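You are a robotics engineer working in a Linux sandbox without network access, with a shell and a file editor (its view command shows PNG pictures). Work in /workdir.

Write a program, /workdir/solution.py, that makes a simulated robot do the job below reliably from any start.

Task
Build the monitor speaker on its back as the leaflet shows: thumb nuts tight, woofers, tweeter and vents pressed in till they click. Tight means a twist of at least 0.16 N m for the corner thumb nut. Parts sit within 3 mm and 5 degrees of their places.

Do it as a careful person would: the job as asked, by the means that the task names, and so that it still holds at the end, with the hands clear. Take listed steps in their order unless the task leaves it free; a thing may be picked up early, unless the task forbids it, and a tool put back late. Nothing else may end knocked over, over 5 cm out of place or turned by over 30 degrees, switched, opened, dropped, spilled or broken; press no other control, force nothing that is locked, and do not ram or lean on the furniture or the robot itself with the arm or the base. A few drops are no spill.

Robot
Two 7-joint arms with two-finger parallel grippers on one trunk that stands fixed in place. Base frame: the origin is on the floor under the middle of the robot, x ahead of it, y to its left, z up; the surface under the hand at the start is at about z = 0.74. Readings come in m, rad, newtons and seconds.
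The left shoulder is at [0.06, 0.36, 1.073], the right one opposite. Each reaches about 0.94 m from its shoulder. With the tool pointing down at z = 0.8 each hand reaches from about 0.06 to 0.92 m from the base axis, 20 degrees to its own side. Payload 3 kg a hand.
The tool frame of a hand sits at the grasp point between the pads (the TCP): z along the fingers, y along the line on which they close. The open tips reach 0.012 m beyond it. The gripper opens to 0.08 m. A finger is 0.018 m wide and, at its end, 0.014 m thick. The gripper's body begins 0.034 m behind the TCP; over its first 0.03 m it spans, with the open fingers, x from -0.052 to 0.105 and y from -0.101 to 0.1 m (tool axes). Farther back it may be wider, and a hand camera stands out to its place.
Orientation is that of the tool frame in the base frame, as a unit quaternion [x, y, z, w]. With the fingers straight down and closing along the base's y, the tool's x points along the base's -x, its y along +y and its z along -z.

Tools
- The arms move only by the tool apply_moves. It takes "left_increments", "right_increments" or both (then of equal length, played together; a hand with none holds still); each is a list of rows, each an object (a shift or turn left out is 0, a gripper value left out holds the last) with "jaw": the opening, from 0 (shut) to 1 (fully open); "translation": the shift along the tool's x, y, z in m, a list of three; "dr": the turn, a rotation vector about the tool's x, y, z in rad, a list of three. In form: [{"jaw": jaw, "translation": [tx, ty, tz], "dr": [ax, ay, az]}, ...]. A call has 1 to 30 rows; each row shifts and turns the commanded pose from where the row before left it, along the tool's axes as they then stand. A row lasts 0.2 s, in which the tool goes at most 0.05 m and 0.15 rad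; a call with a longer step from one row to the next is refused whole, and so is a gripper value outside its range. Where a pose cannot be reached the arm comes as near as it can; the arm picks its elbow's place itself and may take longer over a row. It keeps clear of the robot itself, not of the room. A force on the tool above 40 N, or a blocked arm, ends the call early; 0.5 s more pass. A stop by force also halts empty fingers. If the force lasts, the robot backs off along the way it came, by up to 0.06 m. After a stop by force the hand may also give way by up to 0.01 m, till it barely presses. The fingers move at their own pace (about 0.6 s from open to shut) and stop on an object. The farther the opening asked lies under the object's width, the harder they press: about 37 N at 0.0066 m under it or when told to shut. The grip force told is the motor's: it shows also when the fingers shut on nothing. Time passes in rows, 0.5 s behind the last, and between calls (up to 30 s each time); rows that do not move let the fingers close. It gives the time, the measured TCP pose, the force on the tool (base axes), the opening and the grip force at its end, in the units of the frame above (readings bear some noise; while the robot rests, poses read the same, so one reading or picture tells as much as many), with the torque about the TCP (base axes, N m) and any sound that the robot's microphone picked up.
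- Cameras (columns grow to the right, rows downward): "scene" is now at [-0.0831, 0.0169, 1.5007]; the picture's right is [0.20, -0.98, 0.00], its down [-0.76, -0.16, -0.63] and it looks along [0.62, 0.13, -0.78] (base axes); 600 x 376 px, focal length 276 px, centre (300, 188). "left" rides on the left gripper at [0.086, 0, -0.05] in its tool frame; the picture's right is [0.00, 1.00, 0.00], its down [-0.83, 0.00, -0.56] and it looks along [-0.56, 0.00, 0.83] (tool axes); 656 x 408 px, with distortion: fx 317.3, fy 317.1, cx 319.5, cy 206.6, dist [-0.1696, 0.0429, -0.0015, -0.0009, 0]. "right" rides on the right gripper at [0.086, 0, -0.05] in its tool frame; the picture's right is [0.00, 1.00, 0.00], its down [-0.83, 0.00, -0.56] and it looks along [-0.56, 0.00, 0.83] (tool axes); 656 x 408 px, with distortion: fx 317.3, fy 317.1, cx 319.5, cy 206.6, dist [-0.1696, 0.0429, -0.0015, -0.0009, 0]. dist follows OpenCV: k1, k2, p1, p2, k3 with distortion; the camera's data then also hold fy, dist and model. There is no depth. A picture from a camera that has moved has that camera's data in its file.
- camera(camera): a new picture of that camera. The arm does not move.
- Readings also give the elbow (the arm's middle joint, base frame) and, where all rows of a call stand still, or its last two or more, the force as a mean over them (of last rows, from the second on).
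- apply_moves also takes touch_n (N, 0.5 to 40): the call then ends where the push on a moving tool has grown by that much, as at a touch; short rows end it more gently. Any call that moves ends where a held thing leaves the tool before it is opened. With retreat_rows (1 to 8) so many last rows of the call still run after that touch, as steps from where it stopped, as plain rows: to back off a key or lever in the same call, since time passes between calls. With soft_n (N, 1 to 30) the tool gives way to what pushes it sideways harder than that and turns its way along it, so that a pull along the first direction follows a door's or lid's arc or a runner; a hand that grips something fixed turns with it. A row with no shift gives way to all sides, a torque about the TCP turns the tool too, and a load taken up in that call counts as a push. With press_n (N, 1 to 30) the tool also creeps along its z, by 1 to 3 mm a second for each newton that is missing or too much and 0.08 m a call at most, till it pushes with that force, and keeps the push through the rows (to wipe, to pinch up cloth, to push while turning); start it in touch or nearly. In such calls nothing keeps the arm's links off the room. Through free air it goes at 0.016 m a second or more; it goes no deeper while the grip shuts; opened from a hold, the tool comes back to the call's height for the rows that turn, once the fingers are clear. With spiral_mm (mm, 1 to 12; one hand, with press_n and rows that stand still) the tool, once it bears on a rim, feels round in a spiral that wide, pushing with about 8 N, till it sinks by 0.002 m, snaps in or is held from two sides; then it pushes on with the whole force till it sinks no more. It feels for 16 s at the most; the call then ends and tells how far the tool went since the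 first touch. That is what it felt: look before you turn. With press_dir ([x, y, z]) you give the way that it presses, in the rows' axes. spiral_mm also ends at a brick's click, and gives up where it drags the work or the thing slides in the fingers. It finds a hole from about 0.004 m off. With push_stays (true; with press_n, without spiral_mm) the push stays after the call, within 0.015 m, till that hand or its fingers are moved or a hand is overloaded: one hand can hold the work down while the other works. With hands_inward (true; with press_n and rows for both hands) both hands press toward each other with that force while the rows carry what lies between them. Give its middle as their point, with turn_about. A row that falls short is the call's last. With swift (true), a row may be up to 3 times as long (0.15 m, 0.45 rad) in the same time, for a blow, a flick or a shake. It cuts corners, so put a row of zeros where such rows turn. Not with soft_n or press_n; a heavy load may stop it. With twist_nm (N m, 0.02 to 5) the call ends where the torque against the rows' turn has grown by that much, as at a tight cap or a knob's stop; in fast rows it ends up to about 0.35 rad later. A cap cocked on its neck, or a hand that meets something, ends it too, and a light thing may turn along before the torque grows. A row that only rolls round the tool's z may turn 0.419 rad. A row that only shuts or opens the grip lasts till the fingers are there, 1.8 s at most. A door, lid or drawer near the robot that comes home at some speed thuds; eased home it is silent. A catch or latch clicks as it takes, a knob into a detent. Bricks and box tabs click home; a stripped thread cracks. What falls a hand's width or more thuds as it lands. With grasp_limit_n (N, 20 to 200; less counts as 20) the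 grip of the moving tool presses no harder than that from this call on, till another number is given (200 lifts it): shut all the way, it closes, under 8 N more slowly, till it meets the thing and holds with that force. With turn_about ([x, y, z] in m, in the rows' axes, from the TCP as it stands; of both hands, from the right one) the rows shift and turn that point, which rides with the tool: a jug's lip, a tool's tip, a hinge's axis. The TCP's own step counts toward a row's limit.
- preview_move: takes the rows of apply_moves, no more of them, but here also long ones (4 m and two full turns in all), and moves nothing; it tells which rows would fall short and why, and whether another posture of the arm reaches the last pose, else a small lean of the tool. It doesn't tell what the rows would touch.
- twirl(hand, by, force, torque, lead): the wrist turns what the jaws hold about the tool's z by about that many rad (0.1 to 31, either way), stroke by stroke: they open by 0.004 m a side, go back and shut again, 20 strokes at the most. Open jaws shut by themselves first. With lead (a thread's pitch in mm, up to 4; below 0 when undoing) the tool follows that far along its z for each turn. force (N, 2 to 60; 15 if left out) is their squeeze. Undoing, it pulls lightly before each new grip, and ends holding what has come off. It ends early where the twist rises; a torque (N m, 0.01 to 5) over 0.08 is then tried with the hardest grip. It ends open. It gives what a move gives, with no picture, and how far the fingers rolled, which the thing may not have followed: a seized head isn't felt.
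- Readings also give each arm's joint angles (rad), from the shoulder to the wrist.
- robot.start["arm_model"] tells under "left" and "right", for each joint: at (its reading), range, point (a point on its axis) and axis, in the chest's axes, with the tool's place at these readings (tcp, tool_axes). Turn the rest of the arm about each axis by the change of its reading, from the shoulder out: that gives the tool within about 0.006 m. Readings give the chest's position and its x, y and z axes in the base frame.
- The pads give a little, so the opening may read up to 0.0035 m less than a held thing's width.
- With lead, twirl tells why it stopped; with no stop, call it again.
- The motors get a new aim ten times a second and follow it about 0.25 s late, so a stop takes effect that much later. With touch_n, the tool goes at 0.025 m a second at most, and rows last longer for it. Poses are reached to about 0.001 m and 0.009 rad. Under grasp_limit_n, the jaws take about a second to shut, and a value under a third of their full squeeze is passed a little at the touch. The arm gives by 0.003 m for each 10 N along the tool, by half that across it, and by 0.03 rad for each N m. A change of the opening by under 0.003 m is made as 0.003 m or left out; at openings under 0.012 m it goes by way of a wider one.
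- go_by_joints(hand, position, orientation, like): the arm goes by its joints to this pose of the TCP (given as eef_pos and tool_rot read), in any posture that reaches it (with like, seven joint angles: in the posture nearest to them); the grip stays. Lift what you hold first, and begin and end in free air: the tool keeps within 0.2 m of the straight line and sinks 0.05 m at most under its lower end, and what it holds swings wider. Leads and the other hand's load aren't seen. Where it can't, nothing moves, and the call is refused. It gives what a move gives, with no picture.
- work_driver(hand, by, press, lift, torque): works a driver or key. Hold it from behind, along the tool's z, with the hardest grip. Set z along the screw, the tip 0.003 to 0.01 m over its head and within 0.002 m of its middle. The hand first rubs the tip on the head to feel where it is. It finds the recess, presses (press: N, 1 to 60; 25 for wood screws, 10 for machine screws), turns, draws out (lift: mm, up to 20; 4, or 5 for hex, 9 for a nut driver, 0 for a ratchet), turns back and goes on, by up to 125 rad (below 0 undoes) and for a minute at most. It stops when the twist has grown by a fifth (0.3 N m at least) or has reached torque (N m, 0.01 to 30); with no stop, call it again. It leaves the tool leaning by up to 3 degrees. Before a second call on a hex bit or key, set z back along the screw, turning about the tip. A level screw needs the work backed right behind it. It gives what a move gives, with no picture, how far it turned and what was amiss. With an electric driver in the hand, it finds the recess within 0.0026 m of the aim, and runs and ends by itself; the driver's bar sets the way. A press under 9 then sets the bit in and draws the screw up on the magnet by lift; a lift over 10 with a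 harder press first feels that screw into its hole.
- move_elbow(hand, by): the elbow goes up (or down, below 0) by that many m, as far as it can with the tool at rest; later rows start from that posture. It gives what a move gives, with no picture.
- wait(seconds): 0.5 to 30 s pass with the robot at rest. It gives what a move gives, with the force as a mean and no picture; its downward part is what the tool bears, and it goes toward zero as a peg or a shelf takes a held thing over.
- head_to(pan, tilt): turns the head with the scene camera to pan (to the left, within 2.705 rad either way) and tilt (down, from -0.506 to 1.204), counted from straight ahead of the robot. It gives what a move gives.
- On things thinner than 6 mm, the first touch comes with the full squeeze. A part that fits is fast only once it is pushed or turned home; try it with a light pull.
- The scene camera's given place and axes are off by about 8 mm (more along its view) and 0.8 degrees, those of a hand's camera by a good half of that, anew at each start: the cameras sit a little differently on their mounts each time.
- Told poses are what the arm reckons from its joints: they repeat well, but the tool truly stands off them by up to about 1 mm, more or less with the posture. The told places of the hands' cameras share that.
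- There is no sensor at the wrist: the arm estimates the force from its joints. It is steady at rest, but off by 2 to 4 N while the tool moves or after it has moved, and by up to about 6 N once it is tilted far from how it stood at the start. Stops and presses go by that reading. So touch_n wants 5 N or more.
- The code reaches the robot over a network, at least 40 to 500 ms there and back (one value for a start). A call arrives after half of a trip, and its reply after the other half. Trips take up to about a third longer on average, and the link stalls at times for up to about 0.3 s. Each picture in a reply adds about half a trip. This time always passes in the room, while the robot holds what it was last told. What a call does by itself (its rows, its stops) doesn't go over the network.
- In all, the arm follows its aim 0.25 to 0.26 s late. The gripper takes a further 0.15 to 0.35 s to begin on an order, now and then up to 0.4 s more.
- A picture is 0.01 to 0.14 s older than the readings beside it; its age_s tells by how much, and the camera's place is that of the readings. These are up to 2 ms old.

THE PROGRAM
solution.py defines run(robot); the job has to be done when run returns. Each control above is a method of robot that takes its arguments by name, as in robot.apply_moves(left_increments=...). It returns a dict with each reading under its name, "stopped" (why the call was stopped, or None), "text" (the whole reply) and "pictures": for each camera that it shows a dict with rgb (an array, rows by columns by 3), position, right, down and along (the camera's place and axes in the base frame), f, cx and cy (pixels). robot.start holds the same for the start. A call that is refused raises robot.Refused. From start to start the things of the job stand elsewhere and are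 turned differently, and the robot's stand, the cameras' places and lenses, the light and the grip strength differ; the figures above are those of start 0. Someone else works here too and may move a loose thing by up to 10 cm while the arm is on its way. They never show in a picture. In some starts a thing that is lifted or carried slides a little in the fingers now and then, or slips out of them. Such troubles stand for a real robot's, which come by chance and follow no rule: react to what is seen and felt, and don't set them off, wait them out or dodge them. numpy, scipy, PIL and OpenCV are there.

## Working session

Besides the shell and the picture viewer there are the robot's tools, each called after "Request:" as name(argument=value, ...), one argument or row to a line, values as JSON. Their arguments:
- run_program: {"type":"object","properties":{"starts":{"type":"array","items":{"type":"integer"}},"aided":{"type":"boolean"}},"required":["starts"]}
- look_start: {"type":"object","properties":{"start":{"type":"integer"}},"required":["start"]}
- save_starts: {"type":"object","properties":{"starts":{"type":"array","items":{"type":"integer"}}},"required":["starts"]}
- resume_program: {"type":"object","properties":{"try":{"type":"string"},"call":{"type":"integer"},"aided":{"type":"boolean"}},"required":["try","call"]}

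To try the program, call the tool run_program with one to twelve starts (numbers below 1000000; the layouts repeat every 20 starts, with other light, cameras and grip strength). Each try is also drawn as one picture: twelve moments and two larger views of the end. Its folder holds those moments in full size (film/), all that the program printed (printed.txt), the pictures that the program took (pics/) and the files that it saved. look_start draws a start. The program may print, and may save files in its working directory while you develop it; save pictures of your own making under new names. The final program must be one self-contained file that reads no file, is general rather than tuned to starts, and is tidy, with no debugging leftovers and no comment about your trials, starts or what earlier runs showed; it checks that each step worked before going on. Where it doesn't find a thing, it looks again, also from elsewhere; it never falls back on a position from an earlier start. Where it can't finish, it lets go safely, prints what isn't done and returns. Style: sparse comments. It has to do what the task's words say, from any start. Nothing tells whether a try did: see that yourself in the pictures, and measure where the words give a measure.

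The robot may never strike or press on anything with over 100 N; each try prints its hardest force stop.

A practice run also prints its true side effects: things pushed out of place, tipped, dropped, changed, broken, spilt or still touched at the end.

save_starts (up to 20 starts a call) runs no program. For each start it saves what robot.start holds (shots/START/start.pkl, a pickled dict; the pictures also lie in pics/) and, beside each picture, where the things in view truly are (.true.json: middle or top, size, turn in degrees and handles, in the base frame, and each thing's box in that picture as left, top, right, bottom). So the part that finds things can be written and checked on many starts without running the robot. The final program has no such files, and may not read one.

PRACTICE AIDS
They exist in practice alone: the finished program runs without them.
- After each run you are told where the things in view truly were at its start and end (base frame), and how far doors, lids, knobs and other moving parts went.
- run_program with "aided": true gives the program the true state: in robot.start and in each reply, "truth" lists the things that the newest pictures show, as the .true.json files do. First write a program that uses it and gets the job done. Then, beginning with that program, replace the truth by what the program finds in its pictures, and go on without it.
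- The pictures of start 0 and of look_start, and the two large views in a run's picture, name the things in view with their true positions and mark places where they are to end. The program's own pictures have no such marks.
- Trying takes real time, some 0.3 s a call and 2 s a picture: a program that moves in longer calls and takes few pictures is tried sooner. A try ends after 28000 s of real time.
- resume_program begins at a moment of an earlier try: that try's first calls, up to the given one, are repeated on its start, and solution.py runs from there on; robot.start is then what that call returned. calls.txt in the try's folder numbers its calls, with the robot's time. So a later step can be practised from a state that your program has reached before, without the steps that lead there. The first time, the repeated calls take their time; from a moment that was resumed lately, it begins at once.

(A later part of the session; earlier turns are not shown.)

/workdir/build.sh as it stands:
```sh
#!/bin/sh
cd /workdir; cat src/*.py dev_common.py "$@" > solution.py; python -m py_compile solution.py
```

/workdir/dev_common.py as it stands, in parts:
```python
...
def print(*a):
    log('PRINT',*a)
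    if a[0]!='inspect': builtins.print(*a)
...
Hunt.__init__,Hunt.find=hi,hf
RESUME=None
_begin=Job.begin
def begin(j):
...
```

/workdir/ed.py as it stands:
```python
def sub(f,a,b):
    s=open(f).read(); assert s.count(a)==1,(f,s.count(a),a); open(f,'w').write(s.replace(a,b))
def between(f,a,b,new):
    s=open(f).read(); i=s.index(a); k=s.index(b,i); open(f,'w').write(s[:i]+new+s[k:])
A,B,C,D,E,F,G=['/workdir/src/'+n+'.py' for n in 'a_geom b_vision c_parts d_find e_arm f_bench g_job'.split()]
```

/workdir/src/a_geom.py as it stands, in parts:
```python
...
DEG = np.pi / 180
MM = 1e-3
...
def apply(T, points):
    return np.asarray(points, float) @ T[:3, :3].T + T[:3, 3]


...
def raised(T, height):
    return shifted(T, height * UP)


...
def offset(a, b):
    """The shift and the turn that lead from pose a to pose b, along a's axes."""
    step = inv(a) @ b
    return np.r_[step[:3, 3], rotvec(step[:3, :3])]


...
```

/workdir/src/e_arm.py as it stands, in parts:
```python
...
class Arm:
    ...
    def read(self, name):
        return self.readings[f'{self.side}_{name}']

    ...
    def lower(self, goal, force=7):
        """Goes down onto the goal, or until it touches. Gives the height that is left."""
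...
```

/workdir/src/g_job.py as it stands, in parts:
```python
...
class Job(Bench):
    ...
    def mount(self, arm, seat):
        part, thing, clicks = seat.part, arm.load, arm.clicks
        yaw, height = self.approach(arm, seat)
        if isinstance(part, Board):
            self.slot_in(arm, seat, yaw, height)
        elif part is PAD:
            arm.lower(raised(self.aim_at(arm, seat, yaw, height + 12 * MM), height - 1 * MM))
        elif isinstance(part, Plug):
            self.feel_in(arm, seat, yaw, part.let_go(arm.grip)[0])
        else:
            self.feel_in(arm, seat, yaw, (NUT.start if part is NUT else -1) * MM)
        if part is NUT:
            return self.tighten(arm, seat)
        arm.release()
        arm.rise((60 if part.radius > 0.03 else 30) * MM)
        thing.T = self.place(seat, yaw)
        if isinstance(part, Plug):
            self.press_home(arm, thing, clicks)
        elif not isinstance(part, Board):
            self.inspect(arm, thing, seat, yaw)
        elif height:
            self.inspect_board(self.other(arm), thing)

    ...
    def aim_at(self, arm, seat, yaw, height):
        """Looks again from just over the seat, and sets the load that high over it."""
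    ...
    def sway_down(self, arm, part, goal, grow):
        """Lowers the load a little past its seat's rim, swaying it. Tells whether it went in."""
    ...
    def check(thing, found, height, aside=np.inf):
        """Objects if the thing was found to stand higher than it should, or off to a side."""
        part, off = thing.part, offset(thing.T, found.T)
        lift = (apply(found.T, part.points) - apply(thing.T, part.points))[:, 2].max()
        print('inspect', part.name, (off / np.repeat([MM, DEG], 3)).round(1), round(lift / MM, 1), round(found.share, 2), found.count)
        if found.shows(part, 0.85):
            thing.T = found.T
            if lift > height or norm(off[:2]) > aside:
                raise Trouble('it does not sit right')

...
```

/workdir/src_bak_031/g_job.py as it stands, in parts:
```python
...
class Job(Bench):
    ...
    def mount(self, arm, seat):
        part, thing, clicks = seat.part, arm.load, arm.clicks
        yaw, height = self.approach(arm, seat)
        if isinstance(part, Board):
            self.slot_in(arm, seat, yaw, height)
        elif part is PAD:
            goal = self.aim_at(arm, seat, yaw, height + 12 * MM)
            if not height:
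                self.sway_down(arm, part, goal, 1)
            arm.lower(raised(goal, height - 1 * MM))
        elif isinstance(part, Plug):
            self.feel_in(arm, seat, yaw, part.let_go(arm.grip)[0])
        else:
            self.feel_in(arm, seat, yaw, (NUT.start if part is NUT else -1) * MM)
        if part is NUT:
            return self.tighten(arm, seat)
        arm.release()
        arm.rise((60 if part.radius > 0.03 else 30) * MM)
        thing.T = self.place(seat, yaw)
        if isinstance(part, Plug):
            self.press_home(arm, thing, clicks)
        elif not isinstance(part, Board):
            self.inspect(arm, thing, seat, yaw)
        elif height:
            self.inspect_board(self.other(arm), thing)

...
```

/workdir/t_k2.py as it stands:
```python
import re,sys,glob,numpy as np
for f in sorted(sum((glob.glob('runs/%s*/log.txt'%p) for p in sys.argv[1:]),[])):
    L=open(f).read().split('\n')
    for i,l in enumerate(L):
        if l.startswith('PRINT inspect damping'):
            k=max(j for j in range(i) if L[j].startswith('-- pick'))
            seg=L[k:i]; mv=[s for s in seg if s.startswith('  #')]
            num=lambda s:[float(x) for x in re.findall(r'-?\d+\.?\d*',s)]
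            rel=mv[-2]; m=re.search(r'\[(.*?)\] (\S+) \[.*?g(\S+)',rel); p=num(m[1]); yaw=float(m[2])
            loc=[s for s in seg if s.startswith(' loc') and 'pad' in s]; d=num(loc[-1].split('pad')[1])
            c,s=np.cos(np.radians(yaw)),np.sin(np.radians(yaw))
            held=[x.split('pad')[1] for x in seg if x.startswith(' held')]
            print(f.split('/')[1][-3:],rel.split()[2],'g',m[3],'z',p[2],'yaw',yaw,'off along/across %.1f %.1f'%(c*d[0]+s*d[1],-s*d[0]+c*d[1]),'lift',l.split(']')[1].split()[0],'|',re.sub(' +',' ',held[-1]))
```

```bash
cd /workdir; sed -n 1,75p runs/044_start156/log.txt | cut -c1-150 | grep -v "x22" | sed -n 20,62p; python t_k2.py 042 | tail -40
```

```text
-- aim_at left   
  #362 712s l x2 touch=12 [644.9  52.4 868.6] -71.6 [-1. -0. -1.] g21.3 42N m0.14 J0.4,-0.3 
 held 3 thumb nut [ 0.   0.3 -0.6] [ 0.  -0.1 -0. ] 0.83 n30
 loc 3 speaker frame [ 0.07 -0.05  0.35] [ 0.    0.   -0.02] 0.95 n176
  #364 713s l x1 touch=12 [644.9  52.4 860.2] -71.6 [-1. -1. -2.] g21.3 41N m0.17 J0.4,-0.4 
-- sway_down left   
  #365 717s l x24 touch=7 [644.9  52.8 853.3] -71.6 [-3.  2.  0.] g21.3 41N m0.21 J0.4,-0.4 stopped in row 18: TOUCH
   -> True [103.8  49.6  99.7] [  0.  -0. -30.]
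  #366 718s l x1 touch=7 [644.9  52.8 853.3] -71.4 [-1.  2.  3.] g21.3 41N m0.21 J0.4,-0.4 
 held 4 thumb nut [-0.  -0.3  0.3] [-0.1 -0.1  0. ] 0.86 n31
 loc 4 speaker frame [-0.56  0.87  0.54] [0.   0.   0.47] 0.97 n149
on_stud True
  #368 719s l x1  [643.5  51.6 864.8] -71.6 [-2. -1. -1.] g21.3 41N m-0.07 J0.4,-0.4 
  #369 720s l wait secon=0.5 [643.5  51.8 864.5] -71.6 [-2. -1. -1.] g21.3 41N m-0.09 J0.4,-0.4 
-- approach left 
  #370 721s l x2  [643.3  52.5 929.3] -71.6 [-3. -1. -2.] g21.3 41N m0.08 J0.5,-0.3 
  #371 722s l x1  [643.5  52.5 929.3] -71.2 [-4. -1. -2.] g21.3 41N m0.12 J0.5,-0.3 
 held 5 thumb nut [-0.   0.3  0.5] [-0. -0. -0.] 0.72 n26
 loc 5 speaker frame [-1.12  0.56 -0.06] [0.   0.   0.83] 0.99 n260
-- aim_at left   
  #373 725s l x2 touch=12 [641.3  54.6 869.1] -70.0 [-2.  1. -1.] g21.3 41N m0.04 J0.4,-0.3 
 held 6 thumb nut [-0.  -0.4 -0.2] [-0.1  0.  -0. ] 0.83 n30
 loc 6 speaker frame [-0.26  0.14  0.35] [ 0.    0.   -0.01] 0.96 n179
  #375 726s l x1 touch=12 [641.1  54.8 861.5] -70.0 [-3.  0. -1.] g21.3 41N m-0.01 J0.4,-0.3 
  #376 727s l x1  [641.1  55.4 861.3] -70.0 [-3.  1. -1.] g21.3 41N m0.01 J0.4,-0.3 
  #377 728s l x1  [642.2  55.7 861.3] -70.6 [-3.  0. -1.] g21.3 41N m0.18 J0.4,-0.3 
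  #378 728s l x1  [642.1  55.7 861.6] -70.6 [-3.  0. -1.] g21.3 41N m0.15 J0.4,-0.3 
-- sway_down left   
  #379 734s l x24 touch=7 [641.6  55.8 853.5] -70.0 [-3.  1.  0.] g21.3 41N m-0.02 J0.4,-0.3 
   -> True [103.7  49.2  99.2] [  0.4   0.  -29.8]
  #380 734s l x1 touch=7 [641.6  55.8 853.5] -70.0 [-4.  1.  2.] g21.3 41N m-0.01 J0.4,-0.3 
 held 7 thumb nut [-0.   0.2 -0. ] [-0. -0.  0.] 0.83 n30
 loc 7 speaker frame [-0.1   0.32  0.22] [0.   0.   0.37] 0.97 n148
on_stud True
-- tighten left 
  #382 737s l x7  [641.   56.1 852.9] -164.9 [-5.  2.  4.] g21.3 40N m0.13 J0.7,-0.6 
  #383 739s l x1  [640.9  56.1 852.9] -164.9 [-1. -1. -2.] g32.2 0N m0.15 J0.7,-0.6 
  #384 740s l x5 touch=12 [641.1  56.3 848.7] 154.7 [-4. -0. -2.] g32.2 0N m-0.07 J0.8,-0.7 
  #385 741s l x1  [641.   56.4 848.5] 155.5 [-3.  0. -3.] g32.2 0N m-0.08 J0.8,-0.7 
  #386 742s l x1  [641.   56.2 849.5] 155.4 [-3. -1. -3.] g32.2 0N m-0.12 J0.8,-0.7 
  #387 743s l x1  [641.   57.2 849.8] 154.9 [-3. -0. -2.] g32.2 0N m-0.18 J0.8,-0.7 
  #402 836s l x1  [640.7  57.7 849.5] 155.0 [-3. -2. -1.] g32.2 0N m0.05 J0.8,-0.7 
140 l g 66.0 z 774.5 yaw -87.7 off along/across 1.3 0.3 lift 0.5 |  [-0.1 0.3 -0.6] [-0.1 -0. -0.1] 1.00 n28
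140 l g 66.0 z 773.7 yaw -87.6 off along/across 1.0 -0.4 lift 0.4 |  [ 1.8 -0.4 -1.2] [ 0. 0.2 -0.2] 1.00 n32
141 l g 65.6 z 773.7 yaw -92.2 off along/across 0.9 -0.0 lift 0.9 |  [ 1.7 -0.3 -1.8] [ 0. 0.2 -0.1] 1.00 n32
141 l g 57.9 z 774.1 yaw -1.6 off along/across 1.2 0.8 lift 0.9 |  [ 2.2 0.3 -1.6] [-0.2 -1.7 0.6] 0.90 n37
142 l g 66.0 z 773.2 yaw -87.5 off along/across 0.5 -0.7 lift 1.2 |  [ 0.1 0. -0.2] [ 0. 0.4 -0. ] 1.00 n40
142 r g 66.0 z 778.2 yaw 94.0 off along/across 2.2 -0.2 lift 5.8 |  [0.1 1.2 0.9] [0.1 0.1 0.1] 1.00 n24
142 r g 66.0 z 773.5 yaw 93.8 off along/across 1.0 -0.6 lift 0.8 |  [0.1 0.3 0.5] [-0.1 0.1 0.1] 1.00 n24
143 r g 58.5 z 774.5 yaw 86.5 off along/across 1.6 0.2 lift 0.3 |  [ 1.5 0.3 -2.2] [-0.2 -0.1 0.1] 1.00 n32
143 l g 57.6 z 774.5 yaw -93.6 off along/across 1.0 -0.1 lift 0.5 |  [0.1 0.2 0.1] [ 0.1 -0. -0.1] 1.00 n34
144 l g 66.2 z 773.9 yaw -7.2 off along/across 0.2 -0.2 lift 0.8 |  [ 0.2 0.4 -0. ] [ 0. 0. -0.] 0.92 n35
144 l g 66.2 z 773.9 yaw -7.8 off along/across 1.0 0.2 lift 1.2 |  [ 0.3 0.2 -0.4] [-0. 0.2 0.1] 1.00 n40
145 l g 66.0 z 774.7 yaw -87.2 off along/across 1.1 0.1 lift 0.9 |  [ 0.1 0. -0. ] [-0.1 -0. -0.1] 0.96 n26
145 l g 66.1 z 773.4 yaw -86.9 off along/across 1.2 0.4 lift 0.3 |  [ 2.2 0. -2.2] [ 0.1 -1.8 -0.6] 0.90 n38
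146 l g 57.8 z 777.7 yaw 0.5 off along/across -2.6 -1.1 lift 5.4 |  [-1.1 -0.2 2.1] [ 0. -2.1 0.1] 0.89 n34
146 l g 66.1 z 775.4 yaw -89.0 off along/across 1.0 0.5 lift 1.0 |  [ 0.1 -0.1 1. ] [-0. 0.4 0.1] 0.97 n34
146 l g 58.4 z 774.6 yaw 1.0 off along/across 0.9 0.3 lift 0.8 |  [ 1.1 0.1 -0.5] [-0.1 1.5 0. ] 1.00 n40
147 r g 58.0 z 774.1 yaw 30.9 off along/across 0.9 -0.1 lift 0.6 |  [0.2 0.1 0.5] [-0. 0.3 0. ] 1.00 n32
147 l g 66.0 z 774.3 yaw -59.3 off along/across 0.6 0.2 lift 0.6 |  [0. 0. 0.1] [ 0.1 0.3 -0. ] 1.00 n38
155 l g 66.4 z 773.7 yaw -93.6 off along/across 0.6 0.6 lift 0.6 |  [0.1 0.7 0.5] [-0. 0.1 0.1] 1.00 n24
155 l g 66.2 z 774.7 yaw -93.4 off along/across 1.0 -0.1 lift 0.2 |  [1.6 0.1 0.1] [-0.1 1.8 0.4] 0.93 n37
156 l g 58.5 z 778.9 yaw -71.9 off along/across 2.4 0.2 lift 5.8 |  [ 0.9 0. -0. ] [ 0.2 1.9 -0. ] 1.00 n33
156 r g 66.4 z 776.9 yaw 18.1 off along/across 0.6 0.3 lift 0.8 |  [ 0.2 0. -0.4] [-0. 0.1 0.1] 1.00 n28
156 r g 58.5 z 773.4 yaw 108.6 off along/across 0.7 -0.0 lift 0.4 |  [ 0.2 -0.3 -0.3] [-0. 0.2 0.1] 0.87 n27
158 l g 58.3 z 773.1 yaw 1.3 off along/across 0.1 -0.1 lift 0.1 |  [ 0.2 0.3 -0.3] [0. 0.2 0.2] 1.00 n28
158 l g 66.5 z 773.4 yaw 91.1 off along/across 0.8 0.0 lift 0.9 |  [ 0. 0. -0.2] [ 0. 0. -0.] 0.96 n27
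159 l g 66.4 z 773.3 yaw -87.6 off along/across 0.2 -0.3 lift 0.8 |  [ 0.1 0.2 -0.5] [ 0. 0.1 -0.1] 0.97 n30
159 l g 58.0 z 775.5 yaw 1.8 off along/across 1.2 -1.1 lift 0.7 |  [-0.1 -0. -0.9] [ 0.1 0.1 -0.3] 0.80 n33
```

```bash
cd /workdir; sed -n 120,206p src/c_parts.py; sed -n 395,470p src/c_parts.py; cat t_k2.py
```

```text
    base = box(-114.7, 114.7, -59.7, 59.7, 0, FLOOR)
    posts = [piece for a, b in CORNERS for piece in (
        box(a * 99.5, a * 108.5, b * 44.4, b * 54.5, FLOOR, POST_TOP),
        box(a * 94.4, a * 100.5, b * 39.3, b * 45.4, FLOOR, POST_TOP),
        box(a * 94.4, a * 99, b * 52.7, b * 54.5, FLOOR, POST_TOP),
        box(a * 107.7, a * 109.5, b * 39.3, b * 44, FLOOR, POST_TOP))]
    studs = [drum(2.85, POST_TOP, STUD_TOP - 0.5, 104 * a, 49 * b) for a, b in CORNERS]
    pins = [drum(2.4, FLOOR, 21.4, 17 * a, 28 * a) for a in (-1, 1)]
    ridges = [ridge for a, b in CORNERS for ridge in (
        box(62.2 * a - 17.7, 62.2 * a + 17.7, 29.6 * b, 33.4 * b, FLOOR, 18.5),
        box(62.2 * a + 25.6 * b, 62.2 * a + 29.4 * b, -17.7, 17.7, FLOOR, 18.5))]
    solids = posts + studs
    body = [base] + studs + [box(a * 94, a * 110, b * 39, b * 55, FLOOR, POST_TOP) for a, b in CORNERS]
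    level, turns = FLOOR, range(0, 180, 5)

    def pieces(self):
        return [(solid, self.tint) for solid in [self.base, *self.solids]]

    def signs(self, x, y):
        out = beyond(x, y, 115, 60)
        return [(out < -20, 'slate', True), (between(out, -12, 0), 'slate', True),
                (between(out, 2, 14), 'slate', False)]

    def edges(self, eye):
        return np.vstack([box_edges(self.base, eye, DARK, spacing=6)]
                         + [box_edges(ridge, eye, DARK, spacing=8) for ridge in self.ridges]
                         + [drum_edges(pin, eye, LIGHT, n=12) for pin in self.pins]
                         + [drum_edges(stud, eye, ANY, n=10) for stud in self.studs]
                         + [top_edges(post, eye, ANY, ANY, 3) for post in self.posts]
                         + [box_edges(post, eye, ANY, spacing=7) for post in self.posts])


class Crossover(Part):
    name, radius, level = 'crossover board', 0.045, 2
    solids = [box(-25, 25, -36, 36, 0, 1.5), drum(11.4, 0, 20.3), drum(13.4, 18.3, 20.3),
              drum(4.8, 0, 11.8, -13, 26), drum(4.8, 0, 11.8, 13, -26)]
    grips = from_above(26, 44, 22, (90, 270)) + from_above(26, 44, 25, (0, 180))
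    spare = from_above(26, 44, 25, cost=1)
    rim, sway = 7.5, (0.9, 0.9, 1)
    tint, skin = 'green', np.r_[grid((-23.5, 23.5), np.linspace(-34.5, 34.5, 7), [1]), grid((-12, 0, 12), (-34.5, 34.5), [1])]

    def signs(self, x, y):
        out, r = beyond(x, y, 25, 36), np.hypot(x, y)
        return [((out < 0) & (r > 18), 'green', True), (r < 10, 'green', False),
                (between(out, 2, 10), 'green', False)]

    def edges(self, eye):
        coil = ring(13.4, 20.3, np.array([-0.5, 1, 0]))
        return np.vstack([box_edges(self.solids[0], eye, GREEN, spacing=3), coil[coil[:, 6:8] @ eye[:2] < 0]]
                         + [ring(2.75, 1.5, -GREEN, 17 * a, 28 * a, 12) for a in (-1, 1)]
                         + [drum_edges(cap, eye, YELLOW, n=12) for cap in self.solids[3:]])


class Pad(Part):
    name, radius, level, least = 'damping pad', 0.037, 28, 0.6
    grips = (from_above(48, 68, 19, (90, 270)) + from_above(48, 68, 22, (90, 270), cost=3)
             + from_above(56, 76, 19, (0, 180), -5, cost=0.5) + from_above(56, 76, 19, (0, 180), 5, cost=0.5))
    spare = [grip for a in (0, -12, 12, -24, 24) for grip in
             from_above(52, 76, 22, (90 + a, 270 + a), cost=1 + abs(a) / 12)
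             + from_above(60, 80, 22, (a, 180 + a), cost=1 + abs(a) / 12)]
    soft, in_hand = True, (0.1, 0.3, 3, 0.2, 0.3, 0.3)
    rim, tint, skin, flips = 5.5, 'wool', grid((-21, 0, 21), (-25, 0, 25), (3, 27)), either_way_up(30)

    def __init__(self, x=24, y=28):
        self.block = box(-x, x, -y, y, 0, 30)
        self.solids = [box(2 - x, x - 2, 2 - y, y - 2, 2, 28)]

    @property
    def body(self):
        return [self.block]

    def let_go(self, grip):
        return np.arange(0, 16, 5) * MM

    def as_held(self, grip, gap):
        half = gap / 2 / MM
        return Pad(x=half) if abs(grip.T[0, 1]) > 0.7 else Pad(y=half)

    def signs(self, x, y):
        out = beyond(x, y, 24, 28)
        return [(out < -10, 'felt', True), (between(out, -8, 0), 'felt', True),
                (between(out, 2, 10), 'felt', False), (between(out, 12, 22), 'felt', False)]

    def edges(self, eye):
        return box_edges(self.block, eye, ANY, spacing=3, rounding=4)


LEAFLET, FRAME, CROSSOVER, PAD, BAFFLE = Leaflet(), Frame(), Crossover(), Pad(), Baffle()
LONG_BOARD, SHORT_BOARD = Board('long side board', 98), Board('short side board', 43.5)
NUT, TWEETER, VENT, LYING_VENT, WOOFER = Nut(), Tweeter(), Vent(), LyingVent(), Woofer()


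class Seat:
    """A part's place on the frame."""

    def __init__(self, part, *place):
        self.part, self.T = part, spot(*place)


STEPS = [[Seat(CROSSOVER, 0, 0, FLOOR)],
         [Seat(PAD, 62 * s, 0, FLOOR) for s in (-1, 1)],
         [Seat(LONG_BOARD, 0, 49 * s, FLOOR) for s in (-1, 1)],
         [Seat(SHORT_BOARD, 104 * s, 0, FLOOR, 90) for s in (-1, 1)],
         [Seat(BAFFLE, 0, 0, FACE)],
         [Seat(NUT, 104 * a, 49 * b, FACE) for a, b in CORNERS],
         [Seat(TWEETER, 0, 0, FACE - TWEETER.rim)],
         [Seat(VENT, 0, 36 * s, FACE - VENT.rim) for s in (-1, 1)],
         [Seat(WOOFER, 62 * s, 0, FACE - WOOFER.rim) for s in (-1, 1)]]
SEATS = [seat for step in STEPS for seat in step]


class Speaker(Part):
    """The frame with the seats filled so far. Once the baffle is on, it is known by that."""
    name, radius, turns = FRAME.name, FRAME.radius, FRAME.turns

    def __init__(self, filled=()):
        self.filled = list(filled)
        self.closed = any(seat.part is BAFFLE for seat in filled)
        self.added = [solid.moved(seat.T) for seat in filled for solid in seat.part.solids]
        self.solids = FRAME.solids + self.added
        self.level, self.least = (FACE, 0.6) if self.closed else (FLOOR, FRAME.least)

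    @property
    def body(self):
        return FRAME.body + self.added

    def pieces(self):
        return FRAME.pieces() + [(solid.moved(seat.T), tint) for seat in self.filled for solid, tint in seat.part.pieces()]

    def signs(self, x, y):
        if self.closed:
            return BAFFLE.signs(x, y)
        if not self.filled:
            return FRAME.signs(x, y)
        floor = (beyond(x, y, 115, 60) < 0) & (beyond(np.abs(x) - 62, y, 28, 32) > 0)
        return [CROSSOVER.signs(x, y)[0], (floor, 'bare', False), FRAME.signs(x, y)[2]]

    def edges(self, eye):
        if not self.closed:
            return FRAME.edges(eye)
        edges = BAFFLE.edges(eye - FACE * MM * UP)
        edges[:, 2] += FACE * MM
        for solid in self.added:
            if solid.round:
                edges = edges[solid.distance(edges[:, :3]) > 1.5 * MM]
        return edges
import re,sys,glob,numpy as np
for f in sorted(sum((glob.glob('runs/%s*/log.txt'%p) for p in sys.argv[1:]),[])):
    L=open(f).read().split('\n')
    for i,l in enumerate(L):
        if l.startswith('PRINT inspect damping'):
            k=max(j for j in range(i) if L[j].startswith('-- pick'))
            seg=L[k:i]; mv=[s for s in seg if s.startswith('  #')]
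            num=lambda s:[float(x) for x in re.findall(r'-?\d+\.?\d*',s)]
            rel=mv[-2]; m=re.search(r'\[(.*?)\] (\S+) \[.*?g(\S+)',rel); p=num(m[1]); yaw=float(m[2])
            loc=[s for s in seg if s.startswith(' loc') and 'pad' in s]; d=num(loc[-1].split('pad')[1])
            c,s=np.cos(np.radians(yaw)),np.sin(np.radians(yaw))
            held=[x.split('pad')[1] for x in seg if x.startswith(' held')]
            print(f.split('/')[1][-3:],rel.split()[2],'g',m[3],'z',p[2],'yaw',yaw,'off along/across %.1f %.1f'%(c*d[0]+s*d[1],-s*d[0]+c*d[1]),'lift',l.split(']')[1].split()[0],'|',re.sub(' +',' ',held[-1]))
```

```bash
cd /workdir; grep -n "passed its limit" runs/04[02]*/log.txt | grep -v start156 | cut -c1-260; n=$(grep -n "passed its limit" runs/042_start146/log.txt | head -1 | cut -d: -f1); sed -n $((n-10)),$((n+8))p runs/042_start146/log.txt | cut -c1-200
```

```text
runs/040_start132/log.txt:811:  #603 1324s l x1  [640.4  42.  845.9] -175.1 [ 1. -2.  0.] g34.4 0N m0.11 J0.1,-0.1 stopped in row 1: the force on the tool passed its limit at 40 N (the readings are from after the stop)
runs/042_start146/log.txt:880:  #657 1457s r x8 press=26 [558.8   2.8 853.4] 88.9 [-2. -1.  0.] g47.7 0N m0.25 J0.5,-0.4 heard: snap | stopped in row 3: the force on the tool passed its limit at 40 N (the readings are from after the stop)
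  #649 1448s r x4 touch=7 [558.9   1.2 846. ] 88.9 [ 1.  2. -2.] g56.7 40N m0.12 J0.5,-0.4 
  #650 1449s r x1  [558.9   1.3 846.3] 88.9 [ 0.  2. -0.] g67.8 0N m0.13 J0.5,-0.4 
  #651 1450s r x3  [558.3   1.  876.2] 88.9 [-0. -0. -1.] g67.8 0N m-0.04 J0.5,-0.4 
-- press_home right woofer 
 loc 100 woofer [0.28 0.29 0.47] [-0.26  0.1  -0.  ] 0.99 n80
PRINT inspect woofer [ 0.4 -0.1  0.5 -0.1  0.3 -0. ] 0.6 0.99 80
  #653 1451s r x1 touch=12 [558.3   3.4 864.3] 88.9 [-1. -1. -2.] g47.9 0N m0.30 J0.5,-0.4 
  #654 1452s r x1 touch=12 [558.2   2.9 860. ] 88.9 [ 0. -1. -2.] g47.9 0N m0.24 J0.5,-0.4 
  #655 1454s r x2 touch=7 [558.8   3.1 854.7] 88.9 [-1. -1. -2.] g47.9 0N m0.21 J0.5,-0.4 stopped in row 2: TOUCH
  #656 1456s r x8 press=14 [558.9   3.4 854.3] 88.9 [-4. -4. 14.] g47.9 0N m0.20 J0.5,-0.4 
  #657 1457s r x8 press=26 [558.8   2.8 853.4] 88.9 [-2. -1.  0.] g47.7 0N m0.25 J0.5,-0.4 heard: snap | stopped in row 3: the force on the tool passed its limit at 40 N (the readings are from after t
  #658 1458s r x2  [559.    3.3 882.9] 88.9 [ 1. -0. -2.] g47.9 0N m0.08 J0.5,-0.4 
====== 658 woofer [62.  0.]
-- pick left woofer 
  #659 1459s r x2  [559.1   3.5 928.9] 88.9 [-1. -1. -1.] g47.9 0N m0.00 J0.6,-0.3 
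  #660 1460s r move_elbow by=0.3 [559.1   2.8 929.8] 88.9 [-2. -0. -2.] g47.9 0N m0.07 J0.4,-0.2 
  #661 1464s r x15  [ 299.7 -599.2 1048.8] 0.1 [-0. -0. -2.] g47.9 0N m0.12 J-0.2,-0.2 
  #662 1468s l x20  [704.   88.6 930.9] -160.1 [ 1. -0.  1.] g75.6 0N m0.14 J0.2,-0.1 
  #663 1474s l x3 touch=12 [704.7  87.8 823. ] -160.0 [ 1. -1. -1.] g75.6 0N m0.14 J0.1,-0.1 
```

```bash
cd /workdir; cat > e1.py <<'E'
from ed import *
sub(G,"""            arm.lower(raised(self.aim_at(arm, seat, yaw, height + 12 * MM), height - 1 * MM))
""","""            goal = self.aim_at(arm, seat, yaw, height + 12 * MM)
            if not height:
                self.sway_down(arm, part, goal, 1.2)
            arm.lower(raised(goal, height - 1 * MM))
""")
sub(G,"""        print('inspect', part.name, (off / np.repeat([MM, DEG], 3)).round(1), round(lift / MM, 1), round(found.share, 2), found.count)
""","")
s=open('dev_common.py').read()
s=s.replace("RESUME=None\n","""_check=Job.check
def check(thing,found,*a):
    part,off=thing.part,offset(thing.T,found.T); lift=(apply(found.T,part.points)-apply(thing.T,part.points))[:,2].max()
    print('inspect',part.name,(off/np.repeat([MM,DEG],3)).round(1),round(lift/MM,1),round(found.share,2),found.count); return _check(thing,found,*a)
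Job.check=staticmethod(check)
RESUME=None
""",1)
open('dev_common.py','w').write(s)
E
python e1.py; ./build.sh; cat src/*.py > /tmp/final.py; python -m pyflakes /tmp/final.py; python -m pycodestyle --max-line-length=120 /tmp/final.py | head; awk 'length>120{c++} END{print c}' /tmp/final.py; cat build.sh; cat src/a_geom.py
```

```text
19
#!/bin/sh
cd /workdir; cat src/*.py dev_common.py "$@" > solution.py; python -m py_compile solution.py
"""Builds the monitor speaker on its back, step by step as the leaflet shows."""
from contextlib import contextmanager, suppress
from functools import cached_property, lru_cache
from itertools import islice, product

import cv2
import numpy as np
from scipy.optimize import linear_sum_assignment
from scipy.spatial import ConvexHull, KDTree
from scipy.spatial.transform import Rotation

DEG = np.pi / 180
MM = 1e-3
UP = np.array([0.0, 0.0, 1.0])
DOWN = np.diag([-1.0, 1.0, -1.0])
TABLE = 0.74


# ---------------------------------------------------------------- geometry

def rot(vector):
    return cv2.Rodrigues(np.asarray(vector, float))[0]


def rotvec(R):
    return Rotation.from_matrix(R).as_rotvec()


def rz(angle):
    return rot([0, 0, angle])


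def pose(p=(0, 0, 0), R=None):
    T = np.eye(4)
    T[:3, 3] = p
    if R is not None:
        T[:3, :3] = R
    return T


def flat(x, y, z, yaw=0.0):
    return pose([x, y, z], rz(yaw))


def inv(T):
    return pose(-T[:3, :3].T @ T[:3, 3], T[:3, :3].T)


def apply(T, points):
    return np.asarray(points, float) @ T[:3, :3].T + T[:3, 3]


def nudge(T, step):
    """T shifted and turned along its own axes."""
    return T @ pose(step[:3], rot(step[3:]))


def shifted(T, by):
    return pose(T[:3, 3] + by, T[:3, :3])


def raised(T, height):
    return shifted(T, height * UP)


def backed(T, distance):
    """A tool pose moved as steeply up as the plane between its fingers allows."""
    return shifted(T, distance * unit(UP - T[2, 1] * T[:3, 1]))


def plumb(T):
    """A tool pose turned about its closing line until the fingers point most nearly down."""
    return nudge(T, [0, 0, 0, 0, np.arctan2(-T[2, 0], -T[2, 2]), 0])


def offset(a, b):
    """The shift and the turn that lead from pose a to pose b, along a's axes."""
    step = inv(a) @ b
    return np.r_[step[:3, 3], rotvec(step[:3, :3])]


def tilt_of(T):
    return np.arccos(np.clip(abs(T[2, 2]), 0, 1))


def yaw_of(T):
    return np.arctan2(T[1, 0], T[0, 0])


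def wrap(angle, period=2 * np.pi):
    return (angle + period / 2) % period - period / 2


def norm(v):
    return float(np.linalg.norm(v))


def unit(v):
    v = np.asarray(v, float)
    return v / np.maximum(np.linalg.norm(v, axis=-1, keepdims=True), 1e-12)
python3.13: No module named pyflakes
python3.13: No module named pycodestyle
```

Request:
run_program(
  starts=[148,149,150,151,152,153,154,157,160,161,162,176],
)

```text
start 148: the program ran to its end; ended at 238 s after 107 calls; force stops 0; side effects: none; picture: runs/045_start148/film.png
truly, at the start (base frame, m): speaker frame middle [0.563, 0.127, 0.792], turned -166.0 degrees; crossover board middle [0.524, -0.066, 0.75], turned -179.0 degrees; damping pad middle [0.359, 0.433, 0.755], turned 179.0 degrees; damping pad middle [0.378, 0.328, 0.755], turned 46.0 degrees; long side board middle [0.531, 0.339, 0.783], turned -88.0 degrees; long side board middle [0.576, 0.341, 0.783], turned -88.0 degrees; short side board middle [0.484, 0.395, 0.783], turned -88.0 degrees; short side board middle [0.489, 0.279, 0.783], turned -88.0 degrees; front baffle middle [0.359, 0.12, 0.758], turned -89.0 degrees; corner thumb nut middle [0.621, -0.162, 0.747], turned 175.0 degrees; corner thumb nut middle [0.366, -0.205, 0.747], turned 90.0 degrees; corner thumb nut middle [0.295, -0.239, 0.747], turned 127.0 degrees; corner thumb nut middle [0.455, -0.067, 0.747], turned -123.0 degrees; tweeter middle [0.567, -0.288, 0.752], turned 178.0 degrees; bass vent middle [0.546, -0.154, 0.751], turned -74.0 degrees; bass vent middle [0.473, -0.334, 0.751], turned 177.0 degrees
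truly, at the end (base frame, m): speaker frame middle [0.563, 0.127, 0.792], turned -166.0 degrees; crossover board middle [0.563, 0.127, 0.764], turned -166.0 degrees; damping pad middle [0.359, 0.433, 0.755], turned 179.0 degrees; damping pad middle [0.659, 0.28, 0.755], turned -150.0 degrees; long side board middle [0.531, 0.339, 0.783], turned -88.0 degrees; long side board middle [0.576, 0.341, 0.783], turned -88.0 degrees; short side board middle [0.484, 0.395, 0.783], turned -88.0 degrees; short side board middle [0.489, 0.279, 0.783], turned -88.0 degrees; front baffle middle [0.359, 0.12, 0.758], turned -89.0 degrees; corner thumb nut middle [0.621, -0.162, 0.747], turned 175.0 degrees; corner thumb nut middle [0.366, -0.205, 0.747], turned 90.0 degrees; corner thumb nut middle [0.295, -0.239, 0.747], turned 127.0 degrees; corner thumb nut middle [0.455, -0.067, 0.747], turned -123.0 degrees; tweeter middle [0.567, -0.288, 0.752], turned 178.0 degrees; bass vent middle [0.546, -0.154, 0.751], turned -74.0 degrees; bass vent middle [0.473, -0.334, 0.751], turned 177.0 degrees
     ~~~~~~^^^
  File "solution.py", line 1776, in build
    self.fill(seat)
    ~~~~~~~~~^^^^^^
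  File "solution.py", line 2390, in g
    r=f(s,*a,**k)
  File "solution.py", line 1786, in fill
    self.mount(arm, seat)
    ~~~~~~~~~~^^^^^^^^^^^
  File "solution.py", line 2054, in mount
    self.sway_down(arm, part, goal, 1.2)
    ~~~~~~~~~~~~~~^^^^^^^^^^^^^^^^^^^^^^
  File "solution.py", line 2390, in g
    r=f(s,*a,**k)
  File "solution.py", line 2104, in sway_down
    offsets = swaying(part.sway, 24, grow)
                      ^^^^^^^^^
AttributeError: 'Pad' object has no attribute 'sway'

stopped: 'Pad' object has no attribute 'sway'
not done: a damping pad is not fitted; a damping pad is not fitted; a long side board is not fitted; a long side board is not fitted; a short side board is not fitted; a short side board is not fitted; a front baffle is not fitted; a thumb nut is not fitted; a thumb nut is not fitted; a thumb nut is not fitted; a thumb nut is not fitted; a tweeter is not fitted; a bass vent is not fitted; a bass vent is not fitted; a woofer is not fitted; a woofer is not fitted

start 149: the program ran to its end; ended at 228 s after 104 calls; force stops 0; side effects: none; picture: runs/045_start149/film.png
truly, at the start (base frame, m): speaker frame middle [0.612, 0.069, 0.792], turned -87.0 degrees; crossover board middle [0.654, -0.215, 0.75], turned 80.0 degrees; damping pad middle [0.547, 0.435, 0.755], turned -177.0 degrees; damping pad middle [0.499, 0.353, 0.755], turned 116.0 degrees; long side board middle [0.703, 0.321, 0.783], turned -105.0 degrees; long side board middle [0.746, 0.309, 0.783], turned -105.0 degrees; short side board middle [0.674, 0.388, 0.783], turned -105.0 degrees; short side board middle [0.645, 0.276, 0.783], turned -105.0 degrees; front baffle middle [0.442, 0.112, 0.758], turned -96.0 degrees;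 corner thumb nut middle [0.458, -0.141, 0.747], turned -96.0 degrees; corner thumb nut middle [0.731, -0.323, 0.747], turned 116.0 degrees; corner thumb nut middle [0.375, -0.119, 0.747], turned 51.0 degrees; corner thumb nut middle [0.671, -0.091, 0.747], turned 127.0 degrees; tweeter middle [0.736, -0.089, 0.752], turned -37.0 degrees; bass vent middle [0.399, -0.192, 0.751], turned 3.0 degrees; bass vent middle [0.657, -0.318, 0.751], turned -140.0 degrees
truly, at the end (base frame, m): speaker frame middle [0.612, 0.069, 0.792], turned -87.0 degrees; crossover board middle [0.612, 0.069, 0.764], turned 93.0 degrees; damping pad middle [0.601, -0.1, 0.755], turned 180.0 degrees; damping pad middle [0.499, 0.353, 0.755], turned 116.0 degrees; long side board middle [0.703, 0.321, 0.783], turned -105.0 degrees; long side board middle [0.746, 0.309, 0.783], turned -105.0 degrees; short side board middle [0.674, 0.388, 0.783], turned -105.0 degrees; short side board middle [0.645, 0.276, 0.783], turned -105.0 degrees; front baffle middle [0.442, 0.112, 0.758], turned -96.0 degrees; corner thumb nut middle [0.458, -0.141, 0.747], turned -96.0 degrees; corner thumb nut middle [0.731, -0.323, 0.747], turned 116.0 degrees; corner thumb nut middle [0.375, -0.119, 0.747], turned 51.0 degrees; corner thumb nut middle [0.671, -0.091, 0.747], turned 127.0 degrees; tweeter middle [0.736, -0.089, 0.752], turned -37.0 degrees; bass vent middle [0.399, -0.192, 0.751], turned 3.0 degrees; bass vent middle [0.657, -0.318, 0.751], turned -140.0 degrees
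     ~~~~~~^^^
  File "solution.py", line 1776, in build
    self.fill(seat)
    ~~~~~~~~~^^^^^^
  File "solution.py", line 2390, in g
    r=f(s,*a,**k)
  File "solution.py", line 1786, in fill
    self.mount(arm, seat)
    ~~~~~~~~~~^^^^^^^^^^^
  File "solution.py", line 2054, in mount
    self.sway_down(arm, part, goal, 1.2)
    ~~~~~~~~~~~~~~^^^^^^^^^^^^^^^^^^^^^^
  File "solution.py", line 2390, in g
    r=f(s,*a,**k)
  File "solution.py", line 2104, in sway_down
    offsets = swaying(part.sway, 24, grow)
                      ^^^^^^^^^
AttributeError: 'Pad' object has no attribute 'sway'

stopped: 'Pad' object has no attribute 'sway'
not done: a damping pad is not fitted; a damping pad is not fitted; a long side board is not fitted; a long side board is not fitted; a short side board is not fitted; a short side board is not fitted; a front baffle is not fitted; a thumb nut is not fitted; a thumb nut is not fitted; a thumb nut is not fitted; a thumb nut is not fitted; a tweeter is not fitted; a bass vent is not fitted; a bass vent is not fitted; a woofer is not fitted; a woofer is not fitted

start 150: the program ran to its end; ended at 231 s after 100 calls; force stops 0; side effects: none; picture: runs/045_start150/film.png
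truly, at the start (base frame, m): speaker frame middle [0.624, 0.191, 0.792], turned -153.0 degrees; crossover board middle [0.417, -0.09, 0.75], turned 86.0 degrees; damping pad middle [0.424, 0.488, 0.755], turned 56.0 degrees; damping pad middle [0.368, 0.372, 0.755], turned -149.0 degrees; long side board middle [0.614, 0.435, 0.783], turned -79.0 degrees; long side board middle [0.659, 0.444, 0.783], turned -79.0 degrees; short side board middle [0.559, 0.483, 0.783], turned -79.0 degrees; short side board middle [0.582, 0.369, 0.783], turned -79.0 degrees; front baffle middle [0.411, 0.178, 0.758], turned -86.0 degrees; corner thumb nut middle [0.624, -0.218, 0.747], turned -47.0 degrees; corner thumb nut middle [0.333, -0.051, 0.747], turned 164.0 degrees; corner thumb nut middle [0.484, -0.235, 0.747], turned -89.0 degrees; corner thumb nut middle [0.389, -0.255, 0.747], turned 134.0 degrees; tweeter middle [0.364, 0.011, 0.752], turned -70.0 degrees; bass vent middle [0.602, -0.001, 0.751], turned -97.0 degrees; bass vent middle [0.375, -0.173, 0.751], turned 6.0 degrees
truly, at the end (base frame, m): speaker frame middle [0.624, 0.191, 0.792], turned -153.0 degrees; crossover board middle [0.625, 0.191, 0.764], turned -153.0 degrees; damping pad middle [0.68, 0.078, 0.755], turned 30.0 degrees; damping pad middle [0.368, 0.372, 0.755], turned -149.0 degrees; long side board middle [0.614, 0.435, 0.783], turned -79.0 degrees; long side board middle [0.659, 0.444, 0.783], turned -79.0 degrees; short side board middle [0.559, 0.483, 0.783], turned -79.0 degrees; short side board middle [0.582, 0.369, 0.783], turned -79.0 degrees; front baffle middle [0.411, 0.178, 0.758], turned -86.0 degrees; corner thumb nut middle [0.624, -0.218, 0.747], turned -47.0 degrees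; corner thumb nut middle [0.333, -0.051, 0.747], turned 164.0 degrees; corner thumb nut middle [0.484, -0.235, 0.747], turned -89.0 degrees; corner thumb nut middle [0.389, -0.255, 0.747], turned 134.0 degrees; tweeter middle [0.364, 0.011, 0.752], turned -70.0 degrees; bass vent middle [0.602, -0.001, 0.751], turned -97.0 degrees; bass vent middle [0.375, -0.173, 0.751], turned 6.0 degrees
     ~~~~~~^^^
  File "solution.py", line 1776, in build
    self.fill(seat)
    ~~~~~~~~~^^^^^^
  File "solution.py", line 2390, in g
    r=f(s,*a,**k)
  File "solution.py", line 1786, in fill
    self.mount(arm, seat)
    ~~~~~~~~~~^^^^^^^^^^^
  File "solution.py", line 2054, in mount
    self.sway_down(arm, part, goal, 1.2)
    ~~~~~~~~~~~~~~^^^^^^^^^^^^^^^^^^^^^^
  File "solution.py", line 2390, in g
    r=f(s,*a,**k)
  File "solution.py", line 2104, in sway_down
    offsets = swaying(part.sway, 24, grow)
                      ^^^^^^^^^
AttributeError: 'Pad' object has no attribute 'sway'

stopped: 'Pad' object has no attribute 'sway'
not done: a damping pad is not fitted; a damping pad is not fitted; a long side board is not fitted; a long side board is not fitted; a short side board is not fitted; a short side board is not fitted; a front baffle is not fitted; a thumb nut is not fitted; a thumb nut is not fitted; a thumb nut is not fitted; a thumb nut is not fitted; a tweeter is not fitted; a bass vent is not fitted; a bass vent is not fitted; a woofer is not fitted; a woofer is not fitted

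start 151: the program ran to its end; ended at 216 s after 99 calls; force stops 0; side effects: none; picture: runs/045_start151/film.png
truly, at the start (base frame, m): speaker frame middle [0.604, 0.088, 0.792], turned -7.0 degrees; crossover board middle [0.384, -0.118, 0.75], turned 150.0 degrees; damping pad middle [0.373, 0.358, 0.755], turned 56.0 degrees; damping pad middle [0.4, 0.261, 0.755], turned 34.0 degrees; long side board middle [0.576, 0.295, 0.783], turned -100.0 degrees; long side board middle [0.62, 0.287, 0.783], turned -100.0 degrees; short side board middle [0.541, 0.36, 0.783], turned -100.0 degrees; short side board middle [0.521, 0.246, 0.783], turned -100.0 degrees; front baffle middle [0.4, 0.087, 0.758], turned -90.0 degrees; corner thumb nut middle [0.42, -0.413, 0.747], turned -5.0 degrees; corner thumb nut middle [0.399, -0.195, 0.747], turned -99.0 degrees; corner thumb nut middle [0.349, -0.214, 0.747], turned 138.0 degrees; corner thumb nut middle [0.584, -0.133, 0.747], turned -96.0 degrees; tweeter middle [0.509, -0.151, 0.752], turned 101.0 degrees; bass vent middle [0.427, -0.254, 0.751], turned -129.0 degrees; bass vent middle [0.351, -0.349, 0.751], turned 66.0 degrees
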